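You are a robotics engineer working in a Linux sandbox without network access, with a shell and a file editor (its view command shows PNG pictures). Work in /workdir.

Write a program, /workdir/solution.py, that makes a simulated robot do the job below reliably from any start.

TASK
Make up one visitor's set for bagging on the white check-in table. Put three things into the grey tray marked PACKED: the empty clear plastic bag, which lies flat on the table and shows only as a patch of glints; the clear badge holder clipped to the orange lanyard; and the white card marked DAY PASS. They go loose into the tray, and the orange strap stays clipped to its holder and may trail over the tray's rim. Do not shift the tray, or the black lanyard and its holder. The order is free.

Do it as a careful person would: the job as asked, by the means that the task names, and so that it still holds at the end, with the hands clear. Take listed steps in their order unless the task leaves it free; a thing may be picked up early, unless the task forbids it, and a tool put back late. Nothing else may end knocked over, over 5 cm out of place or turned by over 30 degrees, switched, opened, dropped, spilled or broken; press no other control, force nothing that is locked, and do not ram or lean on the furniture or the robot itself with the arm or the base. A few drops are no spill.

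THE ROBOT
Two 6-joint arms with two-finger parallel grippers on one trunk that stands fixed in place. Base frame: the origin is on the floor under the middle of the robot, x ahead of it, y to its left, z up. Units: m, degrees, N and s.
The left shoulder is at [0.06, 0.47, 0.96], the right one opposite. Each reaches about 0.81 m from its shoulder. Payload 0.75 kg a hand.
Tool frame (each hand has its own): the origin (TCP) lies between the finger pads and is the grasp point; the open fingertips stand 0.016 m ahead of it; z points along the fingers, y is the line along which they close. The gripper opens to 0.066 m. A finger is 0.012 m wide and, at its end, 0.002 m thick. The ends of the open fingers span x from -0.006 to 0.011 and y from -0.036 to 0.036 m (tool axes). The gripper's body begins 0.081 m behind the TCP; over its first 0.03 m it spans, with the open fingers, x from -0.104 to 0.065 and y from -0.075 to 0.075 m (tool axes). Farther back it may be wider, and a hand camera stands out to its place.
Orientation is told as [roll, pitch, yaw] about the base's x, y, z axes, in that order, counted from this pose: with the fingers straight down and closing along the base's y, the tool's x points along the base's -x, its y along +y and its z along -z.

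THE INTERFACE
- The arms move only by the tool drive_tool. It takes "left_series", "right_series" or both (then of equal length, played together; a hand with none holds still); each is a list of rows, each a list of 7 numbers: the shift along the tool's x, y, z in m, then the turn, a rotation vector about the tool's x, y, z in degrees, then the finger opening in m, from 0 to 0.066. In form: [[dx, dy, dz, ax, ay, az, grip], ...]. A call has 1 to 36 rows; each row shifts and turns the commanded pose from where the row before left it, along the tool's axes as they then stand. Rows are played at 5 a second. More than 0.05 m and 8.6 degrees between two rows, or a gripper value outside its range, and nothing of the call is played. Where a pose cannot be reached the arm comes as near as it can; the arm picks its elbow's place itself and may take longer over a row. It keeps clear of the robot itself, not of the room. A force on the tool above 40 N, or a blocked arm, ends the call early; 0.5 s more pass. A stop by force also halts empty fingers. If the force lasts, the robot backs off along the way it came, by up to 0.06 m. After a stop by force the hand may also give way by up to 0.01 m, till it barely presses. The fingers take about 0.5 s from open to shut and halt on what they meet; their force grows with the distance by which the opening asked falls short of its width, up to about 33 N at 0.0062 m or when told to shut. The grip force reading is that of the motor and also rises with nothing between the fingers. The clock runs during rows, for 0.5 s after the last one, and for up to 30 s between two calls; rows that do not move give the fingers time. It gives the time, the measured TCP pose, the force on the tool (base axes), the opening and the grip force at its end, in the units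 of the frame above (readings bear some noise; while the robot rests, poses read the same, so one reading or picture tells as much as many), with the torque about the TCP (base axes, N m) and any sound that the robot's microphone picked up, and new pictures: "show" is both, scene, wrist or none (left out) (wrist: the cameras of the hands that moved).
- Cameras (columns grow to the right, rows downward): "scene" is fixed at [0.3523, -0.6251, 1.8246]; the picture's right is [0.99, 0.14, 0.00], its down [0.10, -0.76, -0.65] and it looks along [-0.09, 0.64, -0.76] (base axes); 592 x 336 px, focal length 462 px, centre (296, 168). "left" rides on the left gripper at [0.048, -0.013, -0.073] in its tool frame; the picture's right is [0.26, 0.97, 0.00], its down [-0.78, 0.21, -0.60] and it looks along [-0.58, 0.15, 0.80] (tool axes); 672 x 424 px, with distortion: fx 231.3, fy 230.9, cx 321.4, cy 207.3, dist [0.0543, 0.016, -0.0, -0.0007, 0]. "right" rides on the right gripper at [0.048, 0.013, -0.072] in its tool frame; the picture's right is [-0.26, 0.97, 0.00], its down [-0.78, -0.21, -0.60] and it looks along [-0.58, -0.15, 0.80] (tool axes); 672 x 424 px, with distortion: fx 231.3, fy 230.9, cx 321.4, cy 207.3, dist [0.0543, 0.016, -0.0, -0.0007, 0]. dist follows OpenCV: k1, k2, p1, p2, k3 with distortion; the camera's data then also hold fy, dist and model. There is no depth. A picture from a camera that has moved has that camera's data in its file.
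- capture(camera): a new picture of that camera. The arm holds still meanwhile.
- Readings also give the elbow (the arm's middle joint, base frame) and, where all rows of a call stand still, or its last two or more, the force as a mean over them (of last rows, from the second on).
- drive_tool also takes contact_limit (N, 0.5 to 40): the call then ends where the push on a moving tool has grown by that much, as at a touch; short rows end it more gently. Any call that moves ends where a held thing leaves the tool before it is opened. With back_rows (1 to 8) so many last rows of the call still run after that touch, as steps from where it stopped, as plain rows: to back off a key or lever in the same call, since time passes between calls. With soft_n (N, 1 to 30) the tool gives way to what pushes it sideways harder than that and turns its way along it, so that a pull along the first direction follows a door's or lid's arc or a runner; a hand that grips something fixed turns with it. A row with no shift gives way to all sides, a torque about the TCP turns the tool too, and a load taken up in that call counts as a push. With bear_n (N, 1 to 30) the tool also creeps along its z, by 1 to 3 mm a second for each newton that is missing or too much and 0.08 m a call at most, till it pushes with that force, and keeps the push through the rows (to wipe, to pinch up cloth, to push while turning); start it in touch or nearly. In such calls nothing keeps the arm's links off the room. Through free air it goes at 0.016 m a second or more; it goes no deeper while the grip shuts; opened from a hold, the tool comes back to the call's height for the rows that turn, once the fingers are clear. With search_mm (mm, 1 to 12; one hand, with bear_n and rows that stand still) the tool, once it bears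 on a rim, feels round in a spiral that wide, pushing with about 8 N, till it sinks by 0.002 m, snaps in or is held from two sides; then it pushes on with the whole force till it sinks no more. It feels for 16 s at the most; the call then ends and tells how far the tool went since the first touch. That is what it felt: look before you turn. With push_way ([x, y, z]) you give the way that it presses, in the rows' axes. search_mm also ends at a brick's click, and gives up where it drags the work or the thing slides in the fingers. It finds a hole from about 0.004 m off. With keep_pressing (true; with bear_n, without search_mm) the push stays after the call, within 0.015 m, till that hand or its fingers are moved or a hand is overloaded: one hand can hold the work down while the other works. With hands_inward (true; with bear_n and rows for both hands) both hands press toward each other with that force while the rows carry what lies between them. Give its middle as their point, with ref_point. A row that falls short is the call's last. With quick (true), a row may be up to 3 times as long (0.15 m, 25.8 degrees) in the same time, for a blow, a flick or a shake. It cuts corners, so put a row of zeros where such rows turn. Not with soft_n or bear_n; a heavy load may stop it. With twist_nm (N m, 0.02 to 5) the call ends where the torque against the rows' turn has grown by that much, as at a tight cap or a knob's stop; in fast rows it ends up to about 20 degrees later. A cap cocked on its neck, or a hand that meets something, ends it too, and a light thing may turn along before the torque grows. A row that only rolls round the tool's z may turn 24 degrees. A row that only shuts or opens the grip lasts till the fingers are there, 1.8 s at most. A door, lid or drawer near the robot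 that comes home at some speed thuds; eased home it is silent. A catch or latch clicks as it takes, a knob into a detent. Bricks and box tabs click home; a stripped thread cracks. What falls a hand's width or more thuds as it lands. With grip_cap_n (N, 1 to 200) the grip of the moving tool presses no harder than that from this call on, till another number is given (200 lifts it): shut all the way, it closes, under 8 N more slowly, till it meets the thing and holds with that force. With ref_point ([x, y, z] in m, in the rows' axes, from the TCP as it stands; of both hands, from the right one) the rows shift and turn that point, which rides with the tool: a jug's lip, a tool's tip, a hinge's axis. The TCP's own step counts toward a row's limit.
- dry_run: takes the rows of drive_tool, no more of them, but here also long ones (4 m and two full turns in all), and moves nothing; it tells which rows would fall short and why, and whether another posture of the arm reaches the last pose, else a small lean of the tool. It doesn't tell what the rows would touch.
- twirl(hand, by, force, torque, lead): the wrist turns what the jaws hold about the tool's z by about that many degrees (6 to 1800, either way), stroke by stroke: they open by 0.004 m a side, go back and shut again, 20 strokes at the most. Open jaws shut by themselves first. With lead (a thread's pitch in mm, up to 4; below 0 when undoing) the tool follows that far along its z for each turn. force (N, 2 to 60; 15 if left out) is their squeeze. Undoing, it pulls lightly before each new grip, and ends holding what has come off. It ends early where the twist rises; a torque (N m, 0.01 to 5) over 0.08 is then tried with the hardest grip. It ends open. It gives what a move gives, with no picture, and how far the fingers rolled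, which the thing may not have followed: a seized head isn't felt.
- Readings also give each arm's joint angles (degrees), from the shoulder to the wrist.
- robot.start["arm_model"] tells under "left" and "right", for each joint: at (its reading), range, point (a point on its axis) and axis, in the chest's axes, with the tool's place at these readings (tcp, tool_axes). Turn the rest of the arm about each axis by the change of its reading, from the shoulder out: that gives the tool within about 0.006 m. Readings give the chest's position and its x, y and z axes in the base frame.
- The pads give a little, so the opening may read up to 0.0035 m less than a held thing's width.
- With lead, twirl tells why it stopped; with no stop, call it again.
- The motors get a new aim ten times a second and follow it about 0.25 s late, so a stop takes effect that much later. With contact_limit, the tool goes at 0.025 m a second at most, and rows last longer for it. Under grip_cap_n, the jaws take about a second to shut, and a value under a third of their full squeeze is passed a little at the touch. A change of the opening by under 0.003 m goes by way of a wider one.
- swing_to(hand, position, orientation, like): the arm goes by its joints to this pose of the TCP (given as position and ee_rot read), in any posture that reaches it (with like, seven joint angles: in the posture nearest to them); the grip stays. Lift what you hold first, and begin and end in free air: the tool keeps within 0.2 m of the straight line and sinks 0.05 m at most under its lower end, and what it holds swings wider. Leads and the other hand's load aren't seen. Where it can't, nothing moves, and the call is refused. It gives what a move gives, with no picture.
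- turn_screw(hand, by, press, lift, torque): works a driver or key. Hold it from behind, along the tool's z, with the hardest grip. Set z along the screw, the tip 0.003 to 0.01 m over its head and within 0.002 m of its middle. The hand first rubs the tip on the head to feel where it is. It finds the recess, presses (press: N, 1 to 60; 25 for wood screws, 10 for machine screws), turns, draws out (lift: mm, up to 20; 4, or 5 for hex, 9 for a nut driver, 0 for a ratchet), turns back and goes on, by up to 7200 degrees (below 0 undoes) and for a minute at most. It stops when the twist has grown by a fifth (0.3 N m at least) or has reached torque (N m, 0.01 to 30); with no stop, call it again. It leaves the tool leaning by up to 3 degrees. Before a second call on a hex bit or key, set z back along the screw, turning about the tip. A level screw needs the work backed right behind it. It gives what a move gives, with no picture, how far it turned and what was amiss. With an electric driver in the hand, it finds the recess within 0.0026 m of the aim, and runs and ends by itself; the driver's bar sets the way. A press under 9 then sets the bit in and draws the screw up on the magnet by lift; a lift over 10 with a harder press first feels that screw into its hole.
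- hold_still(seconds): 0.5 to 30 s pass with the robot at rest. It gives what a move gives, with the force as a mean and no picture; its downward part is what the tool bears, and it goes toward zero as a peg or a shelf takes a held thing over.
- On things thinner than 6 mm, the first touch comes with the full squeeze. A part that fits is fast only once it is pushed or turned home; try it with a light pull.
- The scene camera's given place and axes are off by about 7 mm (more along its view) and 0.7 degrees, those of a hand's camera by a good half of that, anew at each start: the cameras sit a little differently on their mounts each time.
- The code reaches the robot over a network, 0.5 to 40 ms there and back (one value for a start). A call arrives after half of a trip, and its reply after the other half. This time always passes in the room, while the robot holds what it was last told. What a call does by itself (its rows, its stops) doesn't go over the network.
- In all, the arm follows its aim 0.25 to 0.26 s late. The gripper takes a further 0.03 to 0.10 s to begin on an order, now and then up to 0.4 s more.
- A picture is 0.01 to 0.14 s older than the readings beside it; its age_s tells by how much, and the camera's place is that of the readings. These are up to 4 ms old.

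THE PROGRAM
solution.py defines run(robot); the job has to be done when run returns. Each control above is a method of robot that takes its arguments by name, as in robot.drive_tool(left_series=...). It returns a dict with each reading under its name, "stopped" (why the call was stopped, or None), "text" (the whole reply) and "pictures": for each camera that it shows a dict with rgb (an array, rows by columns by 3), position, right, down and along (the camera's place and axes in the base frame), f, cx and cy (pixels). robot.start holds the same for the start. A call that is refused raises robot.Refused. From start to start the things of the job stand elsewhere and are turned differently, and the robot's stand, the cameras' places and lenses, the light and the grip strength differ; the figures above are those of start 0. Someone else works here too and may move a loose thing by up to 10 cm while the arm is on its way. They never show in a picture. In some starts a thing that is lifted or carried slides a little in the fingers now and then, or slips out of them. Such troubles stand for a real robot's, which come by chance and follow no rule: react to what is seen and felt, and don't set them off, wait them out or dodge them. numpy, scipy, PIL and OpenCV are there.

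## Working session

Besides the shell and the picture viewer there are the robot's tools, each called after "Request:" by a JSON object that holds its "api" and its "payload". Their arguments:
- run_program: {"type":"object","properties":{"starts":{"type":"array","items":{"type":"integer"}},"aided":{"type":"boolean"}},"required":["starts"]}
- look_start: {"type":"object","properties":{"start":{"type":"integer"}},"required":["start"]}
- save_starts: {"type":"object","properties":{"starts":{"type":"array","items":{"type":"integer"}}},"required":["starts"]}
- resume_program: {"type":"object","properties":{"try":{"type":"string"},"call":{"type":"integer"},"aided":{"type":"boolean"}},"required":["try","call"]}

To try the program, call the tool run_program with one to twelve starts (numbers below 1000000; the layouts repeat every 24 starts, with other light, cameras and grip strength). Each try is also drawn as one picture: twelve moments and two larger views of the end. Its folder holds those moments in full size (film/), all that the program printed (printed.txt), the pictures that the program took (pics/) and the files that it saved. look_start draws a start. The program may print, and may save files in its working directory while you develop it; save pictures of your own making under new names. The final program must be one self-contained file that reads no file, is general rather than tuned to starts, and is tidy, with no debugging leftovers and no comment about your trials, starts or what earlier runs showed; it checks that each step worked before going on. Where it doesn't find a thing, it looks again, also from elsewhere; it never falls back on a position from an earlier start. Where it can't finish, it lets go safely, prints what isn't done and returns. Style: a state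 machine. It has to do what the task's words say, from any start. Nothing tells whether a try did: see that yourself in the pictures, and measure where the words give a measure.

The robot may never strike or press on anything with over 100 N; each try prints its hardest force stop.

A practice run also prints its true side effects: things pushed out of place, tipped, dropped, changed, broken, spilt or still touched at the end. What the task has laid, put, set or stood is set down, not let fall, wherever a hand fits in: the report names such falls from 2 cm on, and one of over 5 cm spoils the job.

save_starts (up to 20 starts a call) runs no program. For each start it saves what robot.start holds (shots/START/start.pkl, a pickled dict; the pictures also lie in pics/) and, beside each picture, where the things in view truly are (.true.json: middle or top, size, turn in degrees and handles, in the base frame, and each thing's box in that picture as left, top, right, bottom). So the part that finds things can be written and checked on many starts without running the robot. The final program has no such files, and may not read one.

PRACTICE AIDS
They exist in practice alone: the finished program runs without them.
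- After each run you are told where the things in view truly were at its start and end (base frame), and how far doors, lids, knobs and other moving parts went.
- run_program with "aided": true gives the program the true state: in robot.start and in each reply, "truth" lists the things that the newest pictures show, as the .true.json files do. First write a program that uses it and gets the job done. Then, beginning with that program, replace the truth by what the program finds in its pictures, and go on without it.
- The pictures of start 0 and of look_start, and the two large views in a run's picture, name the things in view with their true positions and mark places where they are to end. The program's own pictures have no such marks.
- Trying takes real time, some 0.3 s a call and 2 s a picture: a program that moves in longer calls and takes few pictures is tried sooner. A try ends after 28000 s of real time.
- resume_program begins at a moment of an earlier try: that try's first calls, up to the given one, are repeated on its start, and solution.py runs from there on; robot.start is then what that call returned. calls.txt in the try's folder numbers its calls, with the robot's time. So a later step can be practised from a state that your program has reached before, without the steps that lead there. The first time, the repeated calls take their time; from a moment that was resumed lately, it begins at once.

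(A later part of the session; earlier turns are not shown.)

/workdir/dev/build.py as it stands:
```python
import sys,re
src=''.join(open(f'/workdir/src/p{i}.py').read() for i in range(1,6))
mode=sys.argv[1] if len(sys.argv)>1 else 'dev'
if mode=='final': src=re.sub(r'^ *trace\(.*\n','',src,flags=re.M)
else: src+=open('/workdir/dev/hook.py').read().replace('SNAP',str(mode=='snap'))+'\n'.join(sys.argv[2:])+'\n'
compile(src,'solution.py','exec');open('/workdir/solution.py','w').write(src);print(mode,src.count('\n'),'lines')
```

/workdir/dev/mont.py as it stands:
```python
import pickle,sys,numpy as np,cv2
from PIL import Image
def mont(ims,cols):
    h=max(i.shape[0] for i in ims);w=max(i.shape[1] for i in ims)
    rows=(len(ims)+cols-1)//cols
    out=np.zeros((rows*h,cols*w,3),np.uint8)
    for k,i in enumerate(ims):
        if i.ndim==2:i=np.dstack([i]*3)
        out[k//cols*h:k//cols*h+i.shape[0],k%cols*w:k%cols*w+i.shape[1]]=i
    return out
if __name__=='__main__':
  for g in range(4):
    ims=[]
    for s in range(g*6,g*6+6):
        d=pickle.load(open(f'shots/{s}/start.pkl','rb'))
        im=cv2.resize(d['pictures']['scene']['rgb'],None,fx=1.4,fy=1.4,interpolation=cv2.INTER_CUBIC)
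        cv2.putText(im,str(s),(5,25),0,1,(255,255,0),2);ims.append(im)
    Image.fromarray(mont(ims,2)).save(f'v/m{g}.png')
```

```bash
cd /workdir; cat src/p3.py src/p4.py
```

```text
# ---------------------------------------------------------------- finding things

WORKSPACE = np.array([0.48, 0.05, TABLE_HEIGHT])


def find_edge(world, shot):
    """Place the table's near edge: the longest step from dark to bright in front of the robot."""
    plan = world.plan(shot, WORKSPACE, 0.55, 0.004)
    lines = []
    for yaw, along, across, counts in plan.turned_steps(shot.light, plan.seen, np.arange(-30, 31) * DEG):
        matrix = cv2.getRotationMatrix2D((plan.half, plan.half), yaw / DEG, 1)
        beyond = np.roll(cv2.warpAffine(plan.of(shot.grey), matrix, plan.seen.shape), -4, axis=1)
        votes = np.sum(np.clip((along - np.abs(across)) / 0.4, 0, 1) * counts * beyond, axis=0)
        lines.append((votes.max(), yaw, plan.place(yaw, votes.argmax(), plan.half)))
    _, yaw, point = max(lines, key=lambda line: line[0])
    return world.follow(shot, "edge", [point[0] + point[1] * np.tan(yaw), yaw], 0.012)


def find_tray(world, shot):
    """Place the tray by its dark outline, which its walls widen along the line of sight."""
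    plan = world.plan(shot, WORKSPACE, 0.45, 0.004, TRAY_HEIGHT / 2)
    sight = plan.centre - world.camera(shot)[:3, 3]

    def size_at(yaw):
        return SIZES["tray"] + np.abs(rotation(-yaw * UP) @ sight * TRAY_HEIGHT / sight[2])[:2]

    backdrop = world.inset(plan.points - sight * TRAY_HEIGHT / 2 / sight[2]) > 0.005
    usable = plan.seen & backdrop & (plan.of(shot.orange) < 0.1)
    darkness = np.percentile(shot.grey, 85) / shot.grey
    score, tray = plan.rectangles(darkness, usable, size_at, 0.6, 0.008)[0]
    trace("tray", shot.name, score)
    return score > 0.25 and world.follow(shot, "tray", [*tray.centre[:2], tray.yaw], 0.02)


def best_flat(plan, shot, name, usable):
    """The card, a little brighter than what it lies on, or the holder, a little more violet and
    always beside the orange strap, as a rectangle; None if no outline is good enough."""
    strap = plan.of(shot.orange) > 0.1
    if name == "holder":
        beside_strap = cv2.distanceTransform(np.uint8(~strap), cv2.DIST_L2, 3) * plan.cell < 0.17
        feature, contrast, usable = shot.pale_violet, 0.04, usable & beside_strap & ~strap
        least = 0.38 if shot.name == "scene" else 0.3
    else:
        feature, contrast, least, usable = shot.light, 0.05, 0.5, usable & ~grown(strap, 20)
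    score, found = plan.rectangles(feature, usable & plan.seen, lambda yaw: SIZES[name], contrast, 0.004)[0]
    trace(name, shot.name, score)
    return found if score > least else None


def strap_places(world, shot):
    """Three places along the orange strap, from near to far; none if it doesn't show."""
    rows, columns = np.nonzero(~grown(~shot.orange, 1))
    points = shot.on_level(world.camera(shot), np.column_stack([columns, rows]), world.height)
    points = points[(np.linalg.norm(points - WORKSPACE, axis=1) < 0.55) & (world.inset(points) > -0.03)]
    if len(points) < 30:
        return []
    parts = np.array_split(points[np.argsort(world.inset(points))], 5)
    return [np.median(part, axis=0) for part in parts[::2]]


def glints(world, shot, where, above):
    """The small bright specks on plain ground, taken to lie that far above the table."""
    grey = blurred(shot.rgb.mean(axis=2), 0.5) + 6
    ground = cv2.medianBlur(np.clip(grey, 1, 255).astype(np.uint8), 11).astype(np.float32)
    grain = 1.5 * np.median(np.abs(grey - ground))
    lines = ground
    for angle in np.arange(0, 180, 15) * DEG:
        dx, dy = np.round(5 * heading(angle)[:2]).astype(int).tolist()
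        stroke = cv2.line(np.zeros((11, 11), np.uint8), (5, 5), (5 + dx, 5 + dy), 1)
        lines = np.maximum(lines, cv2.morphologyEx(grey, cv2.MORPH_OPEN, stroke | stroke[::-1, ::-1]))
    specks = (grey - lines > 0.06 * ground + 3 * grain) & (grey >= cv2.dilate(grey, disc(2)))
    specks &= grey - lines > 0.6 * (grey - ground)
    plain = cv2.erode(shot.grey, disc(5)) > 0.8 * ground - 3 * grain
    rows, columns = np.nonzero(specks & plain & where & shot.clear & ~grown(shot.orange, 6))
    return shot.on_level(world.camera(shot), np.column_stack([columns, rows]), world.height + above)


def glint_patch(points):
    """The bag as the rectangle around the densest bag-sized patch of glints, or None."""
    cells = np.unique(np.round(points / 0.006), axis=0) * 0.006
    if len(cells) < 8:
        return None
    closeness = np.exp(-np.sum((cells[:, None] - cells) ** 2, axis=2) / 0.05 ** 2)
    patch = cells[[closeness.sum(axis=1).argmax()]]
    for _ in range(4):
        patch = cells[np.linalg.norm(cells - patch.mean(axis=0), axis=1) < 0.095]
    middle, size, turn = cv2.minAreaRect(patch[:, :2].astype(np.float32))
    trace("bag", size, len(patch))
    if len(patch) < 8 or min(size) < 0.035:
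        return None
    return Rectangle(np.r_[(middle + patch.mean(axis=0)[:2]) / 2, points[0, 2]], turn * DEG, size)


def find_on_table(world, shot, name, near, radius):
    """A thing's rectangle if it shows on the table within about that radius, else None."""
    outside = ~world.tray_mask(shot)
    if name == "bag":
        points = glints(world, shot, outside, 0.0)
        return glint_patch(points[(world.inset(points) > 0.015) & (np.linalg.norm(points - near, axis=1) < radius)])
    plan = world.plan(shot, near, radius, 0.002)
    found = best_flat(plan, shot, name, (plan.of(outside) > 0.9) & (world.inset(plan.points) > -0.06))
    if found and world.inset(found.centre) > -0.012 and world.follow(shot, name, [*found.centre[:2], found.yaw]):
        return world.thing(name)
    return None


def find_in_tray(world, shot, name):
    """A thing's rectangle if it shows inside the tray, else None."""
    tray = world.thing("tray")
    if name == "bag":
        points = glints(world, shot, shot.clear, 0.015)
        found = glint_patch(points[(tray.distance(points) < 0.08) & (world.inset(points) > 0)])
    else:
        plan = world.plan(shot, tray.centre, 0.2, 0.002, TRAY_FLOOR if name == "card" else 0.012)
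        found = best_flat(plan, shot, name, tray.distance(plan.points) < 0.02)
    return found if found and tray.distance(found.centre) < -0.025 else None


# ---------------------------------------------------------------- the robot

class Trouble(Exception):
    """A step could not be planned, ended early or did not have its effect."""


class Rig:
    """The robot's controls, its newest readings and the estimate that its pictures feed."""

    def __init__(self, robot):
        self.robot, self.world = robot, World(robot.start)
        self.readings = {}
        self.note(robot.start)

    def note(self, reply):
        self.readings.update({hand: read_arm(reply, hand) for hand in HANDS if hand + "_position" in reply})
        return reply

    def call(self, control, **arguments):
        try:
            return self.note(getattr(self.robot, control)(**arguments))
        except self.robot.Refused as refusal:
            raise Trouble(f"{control} was refused: {refusal}") from refusal

    def look(self, camera):
        shot = Shot(camera, self.call("capture", camera=camera)["pictures"][camera], self.readings)
        self.world.mask_robot(shot)
        if camera in HANDS:
            self.world.loosen(camera)
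        return shot


class Arm:
    """One arm. Poses given to it and by it are true ones, as far as the estimate knows."""

    # Joint ranges that keep clear of the stops, a stretched elbow and a straight wrist.
    EASY = np.array([[-170, -99, 35, -115, 18, -170], [170, 65, 166, 115, 121, 170]]) * DEG
    # How far friction holds a rising shoulder back for each metre of reach, and the lag besides.
    SHOULDER_PLAY = 3.5 * DEG
    LAG = np.array([0.008, 0.008, 0.014])

    def __init__(self, rig, hand):
        self.rig, self.world, self.hand = rig, rig.world, hand
        self.side = 1 if hand == "left" else -1
        self.kinematics = rig.world.kinematics[hand]
        self.aim, self.rising = self.reading.tool, False
        self.opening = FULLY_OPEN
        self.empty_squeeze = None
        self.load = np.zeros((0, 3))

    @property
    def reading(self):
        return self.rig.readings[self.hand]

    @property
    def tool(self):
        return self.world.tool(self.hand, self.reading)

    @property
    def goal(self):
        """The commanded pose, which the soft joints follow only roughly."""
        return self.world.correction(self.hand, self.reading.joints) @ self.aim

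    def toward(self, point):
        return bearing(point - self.kinematics.shoulder)

    def lifted(self, frame, height):
        """A pose that much higher; far out it is also drawn in, so that it stays within reach."""
        span = (frame[:3, 3] - self.kinematics.shoulder) * [1, 1, 0]
        return shifted(frame, max(height, 0) * (UP - 4 * max(np.linalg.norm(span) - 0.5, 0) * span))

    def posture(self, target):
        """The joint readings that put the tool at target, or None."""
        waist = self.toward(apply(target, self.kinematics.wrist)) * self.kinematics.axes[0, 2]
        joints = self.kinematics.solve(target, np.array([waist, 0.2, 1.9, 0, 1.2, 0]))
        if joints is None:
            return None
        if joints[4] < 0:
            joints = joints * [1, 1, 1, 1, -1, 1] + [0, 0, 0, np.pi, 0, np.pi]
        return wrapped(joints) - self.world.part(self.hand + " joints")

    def is_easy(self, joints):
        return joints is not None and np.all((self.EASY[0] < joints) & (joints < self.EASY[1]))

    def reaches(self, *targets):
        return all(self.is_easy(self.posture(target)) for target in targets)

    def clears_tray(self, frame, opening):
        return self.world.tray_clearance(apply(frame, hand_points(opening))) > 0.014

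    def first_reachable(self, choices):
        """The first of several lists of poses that the arm reaches throughout."""
        for poses in choices:
            if self.reaches(*poses):
                return poses
        raise Trouble(f"out of the {self.hand} arm's reach")

    def play(self, rows):
        for first in range(0, len(rows), 36):
            reply = self.rig.call("drive_tool", **{self.hand + "_series": rows[first:first + 36]})
            if reply["stopped"] or "out of reach" in reply["text"]:
                self.aim, self.rising = self.reading.tool, False
                raise Trouble(reply["stopped"] or "the arm fell short")

    def move(self, *targets, stride=0.04, openings=None, pressing=False):
        """Go through the targets in straight lines, by stride a row at most."""
        rows = []
        for target, opening in zip(targets, openings or itertools.repeat(self.opening)):
            joints = self.posture(target)
            correction = self.world.correction(self.hand, self.reading.joints if joints is None else joints)
            rows += self.rows(inverse(correction) @ target, stride, opening, pressing)
        self.play(rows + [self.row(self.aim, self.rising, self.opening)])

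    def rows(self, aim, stride, opening, pressing):
        """The rows of a straight line. Unless the tool is to press, a rising shoulder is sent
        ahead by its play."""
        start, way, rows = self.aim, inverse(self.aim) @ aim, []
        turn = np.linalg.norm(rotation_vector(way[:3, :3])) / DEG
        count = int(max(np.linalg.norm(way[:3, 3]) / stride, turn / min(7.5, 600 * stride))) + 1
        for part in np.arange(1, count + 1) / count:
            frame = blend(start, aim, part)
            rise = self.kinematics.steepness(frame) - self.kinematics.steepness(self.aim)
            if abs(rise) > 0.02 * DEG and self.rising != (rise > 0 and not pressing):
                rows.append(self.row(self.aim, not self.rising, opening))
            rows.append(self.row(frame, self.rising, opening))
        return rows

    def row(self, aim, rising, opening):
        before = self.kinematics.raised(self.aim, self.rising * self.SHOULDER_PLAY)
        step = inverse(before) @ self.kinematics.raised(aim, rising * self.SHOULDER_PLAY)
        self.aim, self.rising, self.opening = aim, rising, opening
        return np.r_[step[:3, 3], rotation_vector(step[:3, :3]) / DEG, opening].tolist()

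    def nudge(self, shift, stride=0.006, **options):
        """Move on by a shift, so that the joints' present lag or push is kept."""
        self.move(shifted(self.goal, shift), stride=stride, **options)

    def close_in(self, target, **options):
        """Make good what still lies between the tool and a target close by."""
        self.nudge(target[:3, 3] - self.tool[:3, 3], **options)

    def ways(self, start, end):
        """Ways between two poses: straight if that is easy on the joints, and by the joints."""
        straight = [blend(start, end, part) for part in np.linspace(0, 1, 7)]
        postures = [self.posture(frame) for frame in straight]
        first, last = postures[0], postures[-1]
        if first is None or last is None:
            return
        if all(map(self.is_easy, postures[1:-1])) and np.abs(np.diff(postures, axis=0)).max() < 60 * DEG:
            yield [start, end]
        swing = np.linspace(first, last, int(np.abs(last - first).max() / (15 * DEG)) + 2)
        yield [self.kinematics.chain(joints)[0] for joints in swing + self.world.part(self.hand + " joints")]

    def travel(self, target, opening=None, hang=0.0, stride=0.04):
        """Go to target through free air, rising first as far as the hand, its load and what
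        hangs that far below the load need."""
        opening = self.opening if opening is None else opening
        hand = hand_points(max(opening, self.opening))

        def is_free(frame):
            return self.world.clearance(np.vstack([apply(frame, hand), apply(frame, self.load) - hang * UP])) > 0.022

        for level in self.world.height + np.arange(0.02, 0.31, 0.02):
            for way in self.ways(*(self.lifted(end, level - end[2, 3]) for end in (self.goal, target))):
                parts = np.linspace(0, 1, 4 + 32 // len(way))[1:]
                if all(is_free(blend(a, b, part)) for a, b in zip(way, way[1:]) for part in parts):
                    self.move(*way, target, stride=stride, openings=[opening] * (len(way) + 1))
                    return self.trim_aim()
        raise Trouble(f"no free way for the {self.hand} arm")

    def trim_aim(self):
        """In free air the command lies no farther from the tool than the joints can lag."""
        tool = self.reading.tool
        turn = np.clip(rotation_vector(tool[:3, :3].T @ self.aim[:3, :3]), -2.5 * DEG, 2.5 * DEG)
        trace("lag", (self.aim[:3, 3] - tool[:3, 3]) * 1000, turn / DEG)
        self.aim = pose(tool[:3, 3] + np.clip(self.aim[:3, 3] - tool[:3, 3], -self.LAG, self.LAG), tool[:3, :3] @ rotation(turn))

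    def touch_down(self, target):
        """Lower the fingertips at target until the table holds them up."""
        self.move(shifted(target, 0.03 * UP), stride=0.02)
        self.move(shifted(target, 0.012 * UP), stride=0.006)
        self.close_in(target, stride=0.004)
        for _ in range(6):
            before = self.tool[2, 3]
            self.nudge(-0.004 * UP)
            if before - self.tool[2, 3] < 0.0015 and self.tool[2, 3] < target[2, 3] + 0.012:
                return
        raise Trouble("the table was not felt where it should be")

    def grip(self, *openings):
        self.play([self.row(self.aim, self.rising, opening) for opening in openings])

    def gauge_grip(self):
        """Learn how hard the empty fingers squeeze."""
        self.grip(0.0, 0.0)
        self.empty_squeeze = self.reading.squeeze

    def holds(self):
        """Whether something is between the shut fingers; a brief slackening doesn't count."""
        for _ in range(3 if self.opening == 0 and self.empty_squeeze else 0):
            if self.reading.width > 0.0007 or self.reading.squeeze > 1.09 * self.empty_squeeze:
                return True
            self.rig.call("hold_still", seconds=0.5)
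        return False

    def view(self, point, gap, turn=0.0):
        """Look at a point from above with the hand's camera, past the fingertips."""
        toward = self.toward(point)
        frames = (sighting(point, downward(toward + turn, lean, toward), gap) for lean in np.arange(0, 66, 5) * DEG)
        free = ([frame] for frame in frames if self.world.clearance(apply(frame, hand_points(FULLY_OPEN))) > 0.035)
        self.travel(*self.first_reachable(free), FULLY_OPEN)
        return self.rig.look(self.hand)

    def park(self):
        """Get out of the other arm's way, clear of the table."""
        place = self.kinematics.shoulder + [0.22, 0, 0.18]
        if np.linalg.norm(self.tool[:3, 3] - place) > 0.08:
            self.travel(pose(place, downward(0)), FULLY_OPEN)
```

```bash
cd /workdir; cat src/p5.py; cat dev/hook.py
```

```text
# ---------------------------------------------------------------- planning

def edge_pinch(arm, thing):
    """Poses to look at a flat thing, come down behind its overhang and pinch that, or None."""
    world, table = arm.world, arm.world.table()
    surface = apply(inverse(table), thing.surface(41))
    overhang = surface[surface[:, 0] < -0.014]
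    if len(overhang) < 12:
        return None
    tips = apply(table, [-0.004, overhang[:, 1].mean(), 0.006])
    for turn in arm.side * np.array([0, 10, -10, 20, 30]) * DEG:
        direction = bearing(table[:, 0]) + turn
        axes = edgewise(direction, 12 * DEG, arm.side)
        pinch = pose(tips - TIP * axes[:, 2], axes)
        behind = shifted(pinch, (surface[:, 0].min() - 0.012) * heading(direction))
        lookout = sighting(thing.centre, edgewise(direction, 45 * DEG, arm.side), 0.11)
        poses = [lookout, shifted(behind, 0.06 * UP), behind, pinch]
        if arm.clears_tray(pinch, 0.04) and arm.clears_tray(lookout, FULLY_OPEN) and arm.reaches(*poses):
            return poses
    return None


def slide_shifts(arm, thing):
    """The shifts that take a flat thing past the tray to where it can be pinched at the edge."""
    world, table, tray = arm.world, arm.world.table(), arm.world.thing("tray")
    inset = world.inset(thing.centre)
    wanted = max(inset - world.inset(thing.corners()).min() - 0.034, 0.014 + 0.02 * inset)
    outward = min(wanted - inset, 0) * table[:3, 0]
    gap = min(tray.distance(thing.surface()).min() - 0.001, 0.015)
    for aside in sorted(np.arange(-0.3, 0.3, 0.01), key=abs):
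        along = aside * table[:3, 1]
        for shifts in ([outward + along], [along, outward], [outward, along]):
            stops = np.cumsum([np.zeros(3), *shifts], axis=0)
            swept = np.vstack([np.linspace(a, b, 12) for a, b in zip(stops, stops[1:])])
            gaps = tray.distance(thing.surface() + swept[:, None]).min(axis=1)
            if gaps.min() > gap and gaps[6:].min() > 0.012 and all(
                    edge_pinch(arm, thing.moved(stops[-1] + stray * table[:3, 1])) for stray in (0.01, -0.01)):
                return shifts
    raise Trouble("no way to slide it to the edge")


def press_poses(arm, thing, above, opening, turns):
    """Poses over and on a thing, both fingertips level, as central and upright as can be."""
    def choices():
        for point in thing.middle_points(3, 0.45):
            for lean, turn in itertools.product(np.arange(0, 51, 5) * DEG, turns + arm.toward(point)):
                axes = downward(turn, lean, turn)
                down = pose(point + above * UP - axes @ [0.006 if lean else 0, 0, TIP], axes)
                if arm.clears_tray(down, opening):
                    yield arm.lifted(down, 0.095), shifted(down, 0.03 * UP), down

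    over, _, down = arm.first_reachable(choices())
    return over, down


def laying_steps(arm, direction, spot):
    """Poses and openings that stand a pinched flat thing's far end on the tray's floor, let its
    near end down on the lower finger as flatly as the rim allows, and draw that finger away.
    None if there isn't room."""
    reach = arm.load[:, 2].max()
    flat = edgewise(direction, 0, arm.side)
    lying = pose(spot - flat @ arm.load.mean(axis=0), flat)
    if arm.world.thing("tray").distance(apply(lying, arm.load)).max() > -0.02:
        return None
    foot, away = apply(lying, [0, 0, reach]), 0.012 * UP - 0.02 * heading(direction)

    def step(slope, dip, slack):
        opening = min(slack + 0.028 * np.tan(dip - slope), 0.045)
        axes = edgewise(direction, dip, arm.side)
        pad = foot - reach * edgewise(direction, slope, arm.side)[:, 2]
        return pose(pad + arm.side * axes[:, 1] * opening / 2, axes), opening

    def is_free(frame, opening):
        return arm.clears_tray(frame, opening) and arm.clears_tray(shifted(frame, away), opening)

    dips = np.arange(30, 76, 3) * DEG
    first = next((dip for dip in dips if is_free(*step(dip, dip, 0.008))), None)
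    if first is None:
        return None
    steps = [step(first, first, 0.0)]
    for slope in np.linspace(first, min(np.arcsin(min(0.034 / reach, 1)), first), 4):
        lowered = (step(slope, dip, 0.008) for dip in dips[dips >= first])
        steps.append(next((choice for choice in lowered if is_free(*choice)), None))
    return [*steps, (shifted(steps[-1][0], away), steps[-1][1])] if all(steps) else None


def laying_plan(arm, above, hang):
    """Laying steps within reach, with a pose over the first and one over the last: as central
    in the tray, as flat, and with as little turning as can be."""
    for spot in arm.world.thing("tray").middle_points(5, 0.35):
        choices = []
        for direction in arm.toward(spot) + arm.side * np.arange(-20, 61, 8) * DEG:
            steps = laying_steps(arm, direction, spot + 0.015 * heading(direction) + (TRAY_FLOOR + above) * UP)
            if steps:
                dip = np.arcsin(-steps[-1][0][2, 2])
                choices.append((dip + 0.15 * abs(direction - bearing(arm.goal[:, 2])), steps))
        for _, steps in sorted(choices, key=lambda choice: choice[0]):
            frames, openings = zip(*steps)
            frames = [arm.lifted(frames[0], 0.07 + hang), *frames, arm.lifted(frames[-1], 0.06)]
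            if arm.reaches(*frames):
                return frames, openings
    raise Trouble("no way to lay it into the tray")


def bag_poses(arm):
    """Poses over and in the middle of the tray, with the bag's fold about along the tray."""
    tray = arm.world.thing("tray")
    toward = arm.toward(tray.centre)
    along = toward + wrapped(tray.yaw - toward, np.pi)
    turns, leans = (0, 15, -15, 30, -30, 45, -45), range(0, 51, 5)
    for spot, turn, lean in itertools.product(tray.middle_points(3, 0.2), turns, leans):
        axes = downward(along + turn * DEG, lean * DEG, toward)
        down = pose(spot + (TRAY_FLOOR + 0.016) * UP - TIP * axes[:, 2], axes)
        if arm.clears_tray(down, 0.03):
            yield arm.lifted(down, 0.08), down


# ---------------------------------------------------------------- the job

class State(enum.Enum):
    SURVEY = "survey"
    CHOOSE = "choose"
    SEARCH = "search"
    INSPECT = "inspect"
    SLIDE = "slide"
    PINCH_FLAT = "pinch_flat"
    LAY_FLAT = "lay_flat"
    PINCH_BAG = "pinch_bag"
    LAY_BAG = "lay_bag"
    CONFIRM = "confirm"
    RECOVER = "recover"
    PUT_BACK = "put_back"
    FINISH = "finish"
    DONE = "done"


class Job:
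    """The state machine. Each state is a method that returns the next state."""

    LABELS = {"card": "day pass", "bag": "plastic bag", "holder": "orange lanyard's badge holder"}

    def __init__(self, robot):
        self.rig = Rig(robot)
        self.world = self.rig.world
        self.arms = {hand: Arm(self.rig, hand) for hand in HANDS}
        self.arm = self.arms["left"]
        self.surveyed = False
        self.waiting, self.packed = list(self.LABELS), set()
        self.name = self.thing = self.sweep = self.taken_at = None
        self.looks = self.doubts = self.stalls = self.troubles = 0

    def run(self):
        state = State.SURVEY
        while state is not State.DONE:
            trace("state", state, self)
            try:
                state = getattr(self, state.value)()
            except Trouble as trouble:
                print(f"{state.value} ({self.LABELS.get(self.name, 'table')}): {trouble}")
                self.troubles += 1
                state = State.RECOVER if self.troubles < 15 else State.FINISH

    def use(self, hand):
        """Change to this hand. A hand that is new to the job first measures the tray and its grip."""
        for other in self.arms.values():
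            if other.hand != hand:
                other.park()
        self.arm = self.arms[hand]
        if self.arm.empty_squeeze is None:
            if not any([self.view_tray(turn)[1] for turn in (-45 * DEG, 45 * DEG)]):
                self.surveyed = False
                raise Trouble("the tray is not where it was seen")
            self.arm.gauge_grip()

    def hand_for(self, point):
        return "left" if point[1] > self.world.thing("tray").centre[1] else "right"

    def survey(self):
        """Find the table's edge and the tray, and learn how the cameras sit."""
        shots = [self.rig.look(camera) for camera in ("scene", *HANDS)]
        for shot in shots[1:]:
            self.world.follow(shot, "fingers")
        if not all(any(find(self.world, shot) for shot in shots) for find in (find_edge, find_tray)):
            raise Trouble("the table's edge or the tray is not in sight")
        for name in THICKNESS:
            find_on_table(self.world, shots[0], name, WORKSPACE, 0.48)
        self.surveyed = True
        return State.SEARCH if self.name else State.CHOOSE

    def view_tray(self, turn):
        """Look into the tray. Returns the picture and whether the tray's rim was found in it."""
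        shot = self.arm.view(self.world.thing("tray").centre, 0.19, turn)
        return shot, self.world.follow(shot, "tray")

    def choose(self):
        if not self.waiting:
            return State.FINISH
        self.name, self.thing, self.sweep = self.waiting.pop(0), None, None
        self.looks = self.doubts = self.stalls = self.troubles = 0
        return State.SEARCH

    def search_shots(self):
        """Pictures to search in, each with the middle and radius of its stretch of table."""
        scene = self.rig.look("scene")
        yield scene, WORKSPACE, 0.48
        places = strap_places(self.world, scene) if self.name == "holder" else []
        places += [self.thing.centre] if self.thing else []
        sweep = [[inset, side * aside, 0] for side in (1, -1)
                 for inset, aside in ((0.3, 0.22), (0.17, 0.25), (0.05, 0.25), (0.35, 0.03))]
        for place in places + list(apply(self.world.table(), sweep)):
            self.use(self.hand_for(place))
            yield self.arm.view(place, 0.2), place, 0.3
        self.arm.park()
        yield self.rig.look("scene"), WORKSPACE, 0.55

    def search(self):
        """Find the thing anywhere on the table; a search goes on past a find that proved false."""
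        self.sweep = self.sweep or self.search_shots()
        for shot, near, radius in self.sweep:
            found = find_on_table(self.world, shot, self.name, near, radius)
            if found:
                self.thing = found
                return State.INSPECT
        self.sweep = None
        self.troubles += 2
        raise Trouble("it is not in sight")

    def inspect(self):
        """Look at the thing from close by and decide how to take it."""
        self.looks += 1
        if self.looks > 16:
            return State.CHOOSE
        near = self.thing.centre
        self.use(self.hand_for(near))
        for turn in self.arm.side * np.array([30, -20]) * DEG:
            shot = self.arm.view(near, 0.16, turn)
            found = find_on_table(self.world, shot, self.name, near, 0.22)
            if found:
                break
        else:
            return State.SEARCH
        self.thing, self.sweep, shift = found, None, np.linalg.norm(found.centre - near)
        if shift > 0.008:
            self.doubts = 0
        if shift > 0.035:
            return State.INSPECT
        self.world.follow(shot, "tray")
        if self.name == "bag":
            return State.PINCH_BAG
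        if not self.world.follow(shot, "edge"):
            on_edge = found.centre - self.world.inset(found.centre) * self.world.table()[:3, 0]
            shot = self.arm.view(on_edge + [0, self.arm.side * 0.03, 0], 0.17, -self.arm.toward(on_edge))
            self.world.follow(shot, self.name)
            if not (self.world.follow(shot, "edge") or find_edge(self.world, shot)):
                raise Trouble("the table's edge is not in sight")
        self.thing = self.world.thing(self.name)
        return State.PINCH_FLAT if edge_pinch(self.arm, self.thing) else State.SLIDE

    def is_in_place(self):
        """Look whether the flat thing still lies where it was seen. A look that fails is doubted
        if the thing has already proved unmoved after such a look."""
        shot = self.rig.look(self.arm.hand)
        self.world.follow(shot, "tray")
        seen = self.world.follow(shot, self.name, self.world.part(self.name), 0.014)
        before, self.thing = self.thing, self.world.thing(self.name)
        self.doubts += not seen
        return np.linalg.norm(self.thing.centre - before.centre) < 0.015 if seen else self.doubts > 1

    def slide(self):
        """Press the shut fingers on the flat thing and draw it until it overhangs the edge."""
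        arm, thickness = self.arm, THICKNESS[self.name]
        turns = arm.side * np.array([20, 0, 45, -20, 70, -45]) * DEG
        above, down = press_poses(arm, self.thing, thickness, 0.0, turns)
        arm.travel(above, 0.0)
        arm.touch_down(down)
        self.world.touched(arm.hand, arm.reading, thickness)
        if self.is_in_place():
            start, shifts = arm.tool[:3, 3], slide_shifts(arm, self.thing)
            for shift in shifts:
                arm.nudge(shift, 0.01, pressing=True)
            arm.nudge((start + sum(shifts) - arm.tool[:3, 3]) * [1, 1, 0], pressing=True)
            self.thing = self.thing.moved((arm.tool[:3, 3] - start) * [1, 1, 0])
            self.world.forget(self.name)
        arm.move(pose(arm.tool[:3, 3] + 0.035 * UP, arm.goal[:3, :3]), stride=0.01)
        return State.INSPECT

    def pinch_flat(self):
        """Pinch the flat thing's overhang between a finger above and one below, and lift it."""
        arm = self.arm
        arm.travel(edge_pinch(arm, self.thing)[0], FULLY_OPEN)
        poses = self.is_in_place() and edge_pinch(arm, self.thing)
        if not poses:
            return State.INSPECT
        _, above, behind, pinch = poses
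        arm.move(above, behind, stride=0.02, openings=[0.04, 0.04])
        arm.move(blend(behind, pinch, 0.6), stride=0.008)
        arm.close_in(pinch)
        trace("snap", self.rig, arm.hand)
        arm.grip(0.0, 0.0)
        self.taken_at = arm.goal
        level = pose(arm.tool[:3, 3], edgewise(bearing(arm.tool[:, 2]), 0, arm.side))
        arm.load = apply(inverse(level), self.thing.surface()) * [1, 0, 1]
        self.world.forget(self.name)
        if not arm.holds():
            raise Trouble("the fingers shut on nothing")
        arm.nudge(0.04 * UP, 0.015)
        return State.LAY_FLAT

    def lay_flat(self):
        """Carry the flat thing to the middle of the tray and lay it down."""
        arm, hang = self.arm, HANG[self.name]
        frames, openings = laying_plan(arm, 0.005 if self.name == "card" else 0.011, hang)
        above, standing, _, *lowering, risen = frames
        arm.travel(above, hang=hang, stride=0.022)
        trace("snap", self.rig, "scene")
        arm.move(shifted(standing, 0.015 * UP), stride=0.012)
        if not arm.holds():
            raise Trouble("it has slipped out of the fingers")
        arm.close_in(standing)
        trace("snap", self.rig, "scene")
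        arm.load = arm.load[:0]
        arm.grip(openings[1])
        arm.move(*lowering, stride=0.006, openings=openings[2:])
        arm.move(risen, stride=0.015)
        return State.CONFIRM

    def pinch_bag(self):
        """Set both fingertips on the bag, draw a fold up between them, and lift it."""
        arm = self.arm
        turns = np.roll([0, 15, -15, 30, -30], -self.troubles) * DEG
        above, down = press_poses(arm, self.thing, 0.0, 0.05, turns)
        arm.travel(above, 0.05)
        arm.touch_down(down)
        arm.nudge(-0.003 * UP)
        self.world.touched(arm.hand, arm.reading, 0.002)
        trace("snap", self.rig, arm.hand)
        arm.grip(0.035, 0.02, 0.01, 0.0)
        self.taken_at = shifted(down, 0.01 * UP)
        arm.load = lattice([(-0.09, 0.09), (-0.06, 0.06), (0, TIP)], 12)
        arm.move(above, stride=0.015)
        if not arm.holds():
            raise Trouble("the fingers shut on nothing")
        return State.LAY_BAG

    def lay_bag(self):
        """Carry the bag to the middle of the tray, its fold along the tray, and set it down."""
        arm = self.arm
        above, down = arm.first_reachable(bag_poses(arm))
        arm.travel(above, stride=0.03)
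        arm.move(shifted(down, 0.015 * UP), stride=0.015)
        if not arm.holds():
            raise Trouble("it has slipped out of the fingers")
        arm.close_in(down)
        arm.load = arm.load[:0]
        arm.grip(0.03, 0.03)
        arm.move(above, stride=0.015)
        return State.CONFIRM

    def confirm(self):
        """See that the thing lies in the tray."""
        for turn in np.array([0, 50, -50]) * DEG:
            if find_in_tray(self.world, self.view_tray(turn)[0], self.name):
                self.packed.add(self.name)
                return State.CHOOSE
        return State.SEARCH

    def let_go(self):
        """Open the fingers and draw them back."""
        arm = self.arm
        arm.load = arm.load[:0]
        arm.grip(0.03)
        if arm.tool[2, 3] < self.world.height + 0.08:
            back = shifted(arm.goal, -0.04 * arm.goal[:3, 2])
            arm.move(back, shifted(back, 0.04 * UP), stride=0.015)

    def recover(self):
        """Get the hand free after a trouble, and take the job up where it then stands."""
        if len(self.arm.load) and self.arm.holds():
            self.stalls += 1
            self.arm.nudge(0.02 * UP)
            if self.stalls > 2:
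                return State.PUT_BACK
            return State.LAY_BAG if self.name == "bag" else State.LAY_FLAT
        self.let_go()
        if not self.surveyed:
            return State.SURVEY
        return State.CONFIRM if self.troubles < 9 else State.CHOOSE

    def put_back(self):
        """Set a thing that can't be laid into the tray down where it was taken."""
        self.arm.travel(shifted(self.taken_at, 0.04 * UP), hang=HANG.get(self.name, 0.0))
        self.arm.move(self.taken_at, stride=0.008)
        self.let_go()
        self.stalls = 0
        return State.RECOVER

    def finish(self):
        for arm in self.arms.values():
            try:
                arm.park()
            except Trouble as trouble:
                print(f"the {arm.hand} arm is not parked: {trouble}")
        for name, label in self.LABELS.items():
            print(f"The {label} is in the tray." if name in self.packed else f"NOT DONE: the {label} was not seen in the tray.")
        return State.DONE


def run(robot):
    Job(robot).run()


# ---- DEV HOOK
import pickle as _pk, time as _time, traceback as _tb
np.set_printoptions(precision=1, suppress=True, linewidth=200)
_D = {'f': None, 'truth': {}, 'rec': [], 'fo': [], 'snap': SNAP}
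_NM = {'card': 'day pass', 'tray': 'packed tray', 'holder': "orange lanyard's badge holder", 'bag': 'plastic bag'}
def _log(*a):
    if _D['f'] is None: _D['f'] = open(_D.get('path', 'log.txt'), 'w')
    print(*a, file=_D['f'], flush=True)
def _err(r, n):
    t = _D['truth'].get(_NM[n])
    if t is None or r is None: return None if r is None else ('at', np.round(r.centre[:2], 3).tolist(), round(r.yaw / DEG))
    return np.r_[(r.centre - t['centre'])[:2] * 1000, wrapped(r.yaw / DEG - t.get('yaw', 166), 90)].round().astype(int).tolist()
def trace(kind, *a):
    if kind == 'state':
        j = a[1]; w = j.world
        _log('##', a[0].name, j.name, 'thing', _err(j.thing, j.name) if j.name else None, 'tray', _err(w.thing('tray'), 'tray'), 'edge %.4f %.1f h %.4f' % (w.part('edge')[0], w.part('edge')[1] / DEG, w.height), w.part(j.arm.hand + ' joints') / DEG)
    elif kind == 'follow':
        _D['fo'].append((len(_D['rec']),) + a); _D['share'] = (a[2], len(a[3]))
    elif kind == 'surprise': _log('      follow %s share %.2f n %d surprise %.1f' % (a[0], *_D['share'], a[1]))
    elif kind == 'snap':
        if _D['snap']: a[0].robot.snap(a[1])
    else: _log('     ', kind, *[round(float(x), 2) if isinstance(x, (float, np.floating)) else x for x in a])
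class _Rec:
    def __init__(s, r):
        s.r, s.start, s.Refused = r, r.start, r.Refused; s.keep('start', {}, r.start)
    def snap(s, cam): s.keep('snap', {'camera': cam}, s.r.capture(camera=cam))
    def keep(s, name, kw, o):
        tr = o.get('truth') or []
        tr = tr.get('things', []) if isinstance(tr, dict) else tr
        for t in tr: _D['truth'][t['name']] = t
        q = dict(o); q['pictures'] = {c: {k: v for k, v in p.items() if k != 'rgb'} for c, p in (o.get('pictures') or {}).items()}
        n = len(_D['rec']); _D['rec'].append((name, kw, q))
        if name in ('drive_tool', 'hold_still'):
            h = _D['h'] = 'left' if 'left_series' in kw else 'right' if 'right_series' in kw else _D['h']
            _log(f"  {n} {h[0]} {len(kw.get(h + '_series', []))}r t={o['clock']} p={o[h + '_position']} r={o[h + '_ee_rot']} F={o[h + '_ft_force']} w={o[h + '_width']} g={o[h + '_grasp_force']}", o['stopped'] or '')
            for l in o['text'].split('\n'):
                if not l.startswith(('left_', 'right_', 'chest', 'clock', 'left joints', 'right joints')): _log('   >>', l)
        else:
            _log(f'  {n} {name}', kw.get('camera', ''), *[(k, t['centre'], t.get('yaw'), t.get('tilt'), t.get('foot_top_z')) for k in ('card', 'holder', 'bag') for t in tr if t['name'] == _NM[k] and name == 'snap'])
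        o = dict(o); o.pop('truth', None); return o
    def __getattr__(s, name):
        return lambda **kw: s.keep(name, kw, getattr(s.r, name)(**kw))
_run = run
def run(robot):
    try: _run(_Rec(robot))
    except Exception: _log(_tb.format_exc()); print('CRASH', _tb.format_exc()[-400:])
    finally:
        _log('cpu', _time.process_time())
        if 'path' not in _D: _pk.dump(_D['rec'], open('rec.pkl', 'wb'))
```

```bash
cd /workdir; python dev/build.py dev; cat dev/lg.py; cat dev/ends.py; cat dev/tr.py; cat dev/sh.py
```

```text
dev 1404 lines
"""compact log: python dev/lg.py RUN [level]  0: states+problems, 1: +vision, 2: all"""
import sys,glob,re
lv=int(sys.argv[2]) if sys.argv[2:] else 0
for d in sorted(glob.glob(f'/workdir/runs/{sys.argv[1]}')+glob.glob(f'/workdir/runs/{sys.argv[1]}_*')):
    out='=== '+d.split('/')[-1]
    for l in open(d+'/log.txt'):
        l=l.strip().replace(', ',' ')
        if l.startswith('##'):
            if not re.match('## (CHOOSE|SURVEY|SEARCH|CONFIRM)',l):out+='\n'+re.sub(r' +',' ',l[3:]).replace('thing ','')
            else: out+=' <'+l.split()[1][:4]+'>'
        elif ' snap ' in l:
            if 'scene' in l or lv>1: out+='\n   '+l
        elif ' capture ' in l: out+=' |'+l.replace(' capture ','')[:-3] if lv else ''
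        elif l.startswith('follow'):
            t=l.split();out+=f' {t[1][0]}{t[3]}/{t[5]}'+(f's{t[7]}' if float(t[7])>5 else '') if lv else ''
        elif l.startswith('unmoved'): out+='u%d'%float(l.split()[1]) if lv and float(l.split()[1])>5 else ''
        elif re.match('(card|holder|tray|bag) ',l): out+=' '+l[0].upper()+l.split()[-1] if lv else ''
        elif re.match(r'\d+ [lr] ',l): out+='\n   '+l if lv>1 or not re.search(r'g=[-\d.]+$',l) else ''
        elif l.startswith('lag'): out+=' '+l if lv>2 else ''
        else: out+='\n'+l
    print(out,'\n',open(d+'/printed.txt').read().replace(' is in the tray.\n',' ok;'))
"""last hand picture of each start of a run"""
import sys,glob;sys.path.insert(0,'/workdir/dev')
from mont import mont
from PIL import Image
import numpy as np,cv2
ims=[]
for d in sorted(glob.glob(f'/workdir/runs/{sys.argv[1]}_*')):
    f=sorted(glob.glob(d+'/film/*.png' if sys.argv[3:] else d+'/pics/*.png'))[-1]
    im=np.array(Image.open(f).convert('RGB'));im=(255*(im/255)**.8).astype(np.uint8);im=cv2.resize(im,None,fx=float(sys.argv[2]),fy=float(sys.argv[2]),interpolation=cv2.INTER_AREA);cv2.putText(im,d.split('/')[-1],(4,14),0,.5,(255,255,0),1);ims.append(im)
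Image.fromarray(mont(ims,2 if len(ims)<5 else 3)).save('/workdir/v/a.png')
"""truth over time: python dev/tr.py RUN name..."""
import sys,glob,pickle
d=sorted(glob.glob(f'/workdir/runs/{sys.argv[1]}'))[-1]
R=pickle.load(open(d+'/rec.pkl','rb'))
last={}
for i,(n,kw,o) in enumerate(R):
    tr=o.get('truth') or []
    tr=tr.get('things',[]) if isinstance(tr,dict) else tr
    for t in tr:
        if any(k in t['name'] for k in sys.argv[2:]):
            v=(t.get('centre'),t.get('yaw'),t.get('tilt'),t.get('foot_top_z'))
            if last.get(t['name'])!=v: print(i,n,kw.get('camera'),t['name'][:22],*v)
            last[t['name']]=v
"""python dev/sh.py RUN COLS SCALE callnumbers..."""
import sys;sys.path.insert(0,'/workdir/dev')
from rp import *
import cv2
ims=[];sc=float(sys.argv[3]);d,R=loadrec(sys.argv[1])
for a in sys.argv[4:]:
    if not a.isdigit(): d,R=loadrec(a);continue
    for c,p in R[int(a)][2]['pictures'].items():
        im=cv2.resize(p['rgb'],None,fx=sc,fy=sc,interpolation=cv2.INTER_AREA if sc<1 else cv2.INTER_CUBIC);cv2.putText(im,f'{d.split("/")[-1]} {a} {c}',(4,14),0,0.45,(255,255,0),1);ims.append(im)
Image.fromarray(mont(ims,int(sys.argv[2]))).save('/workdir/v/a.png')
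```

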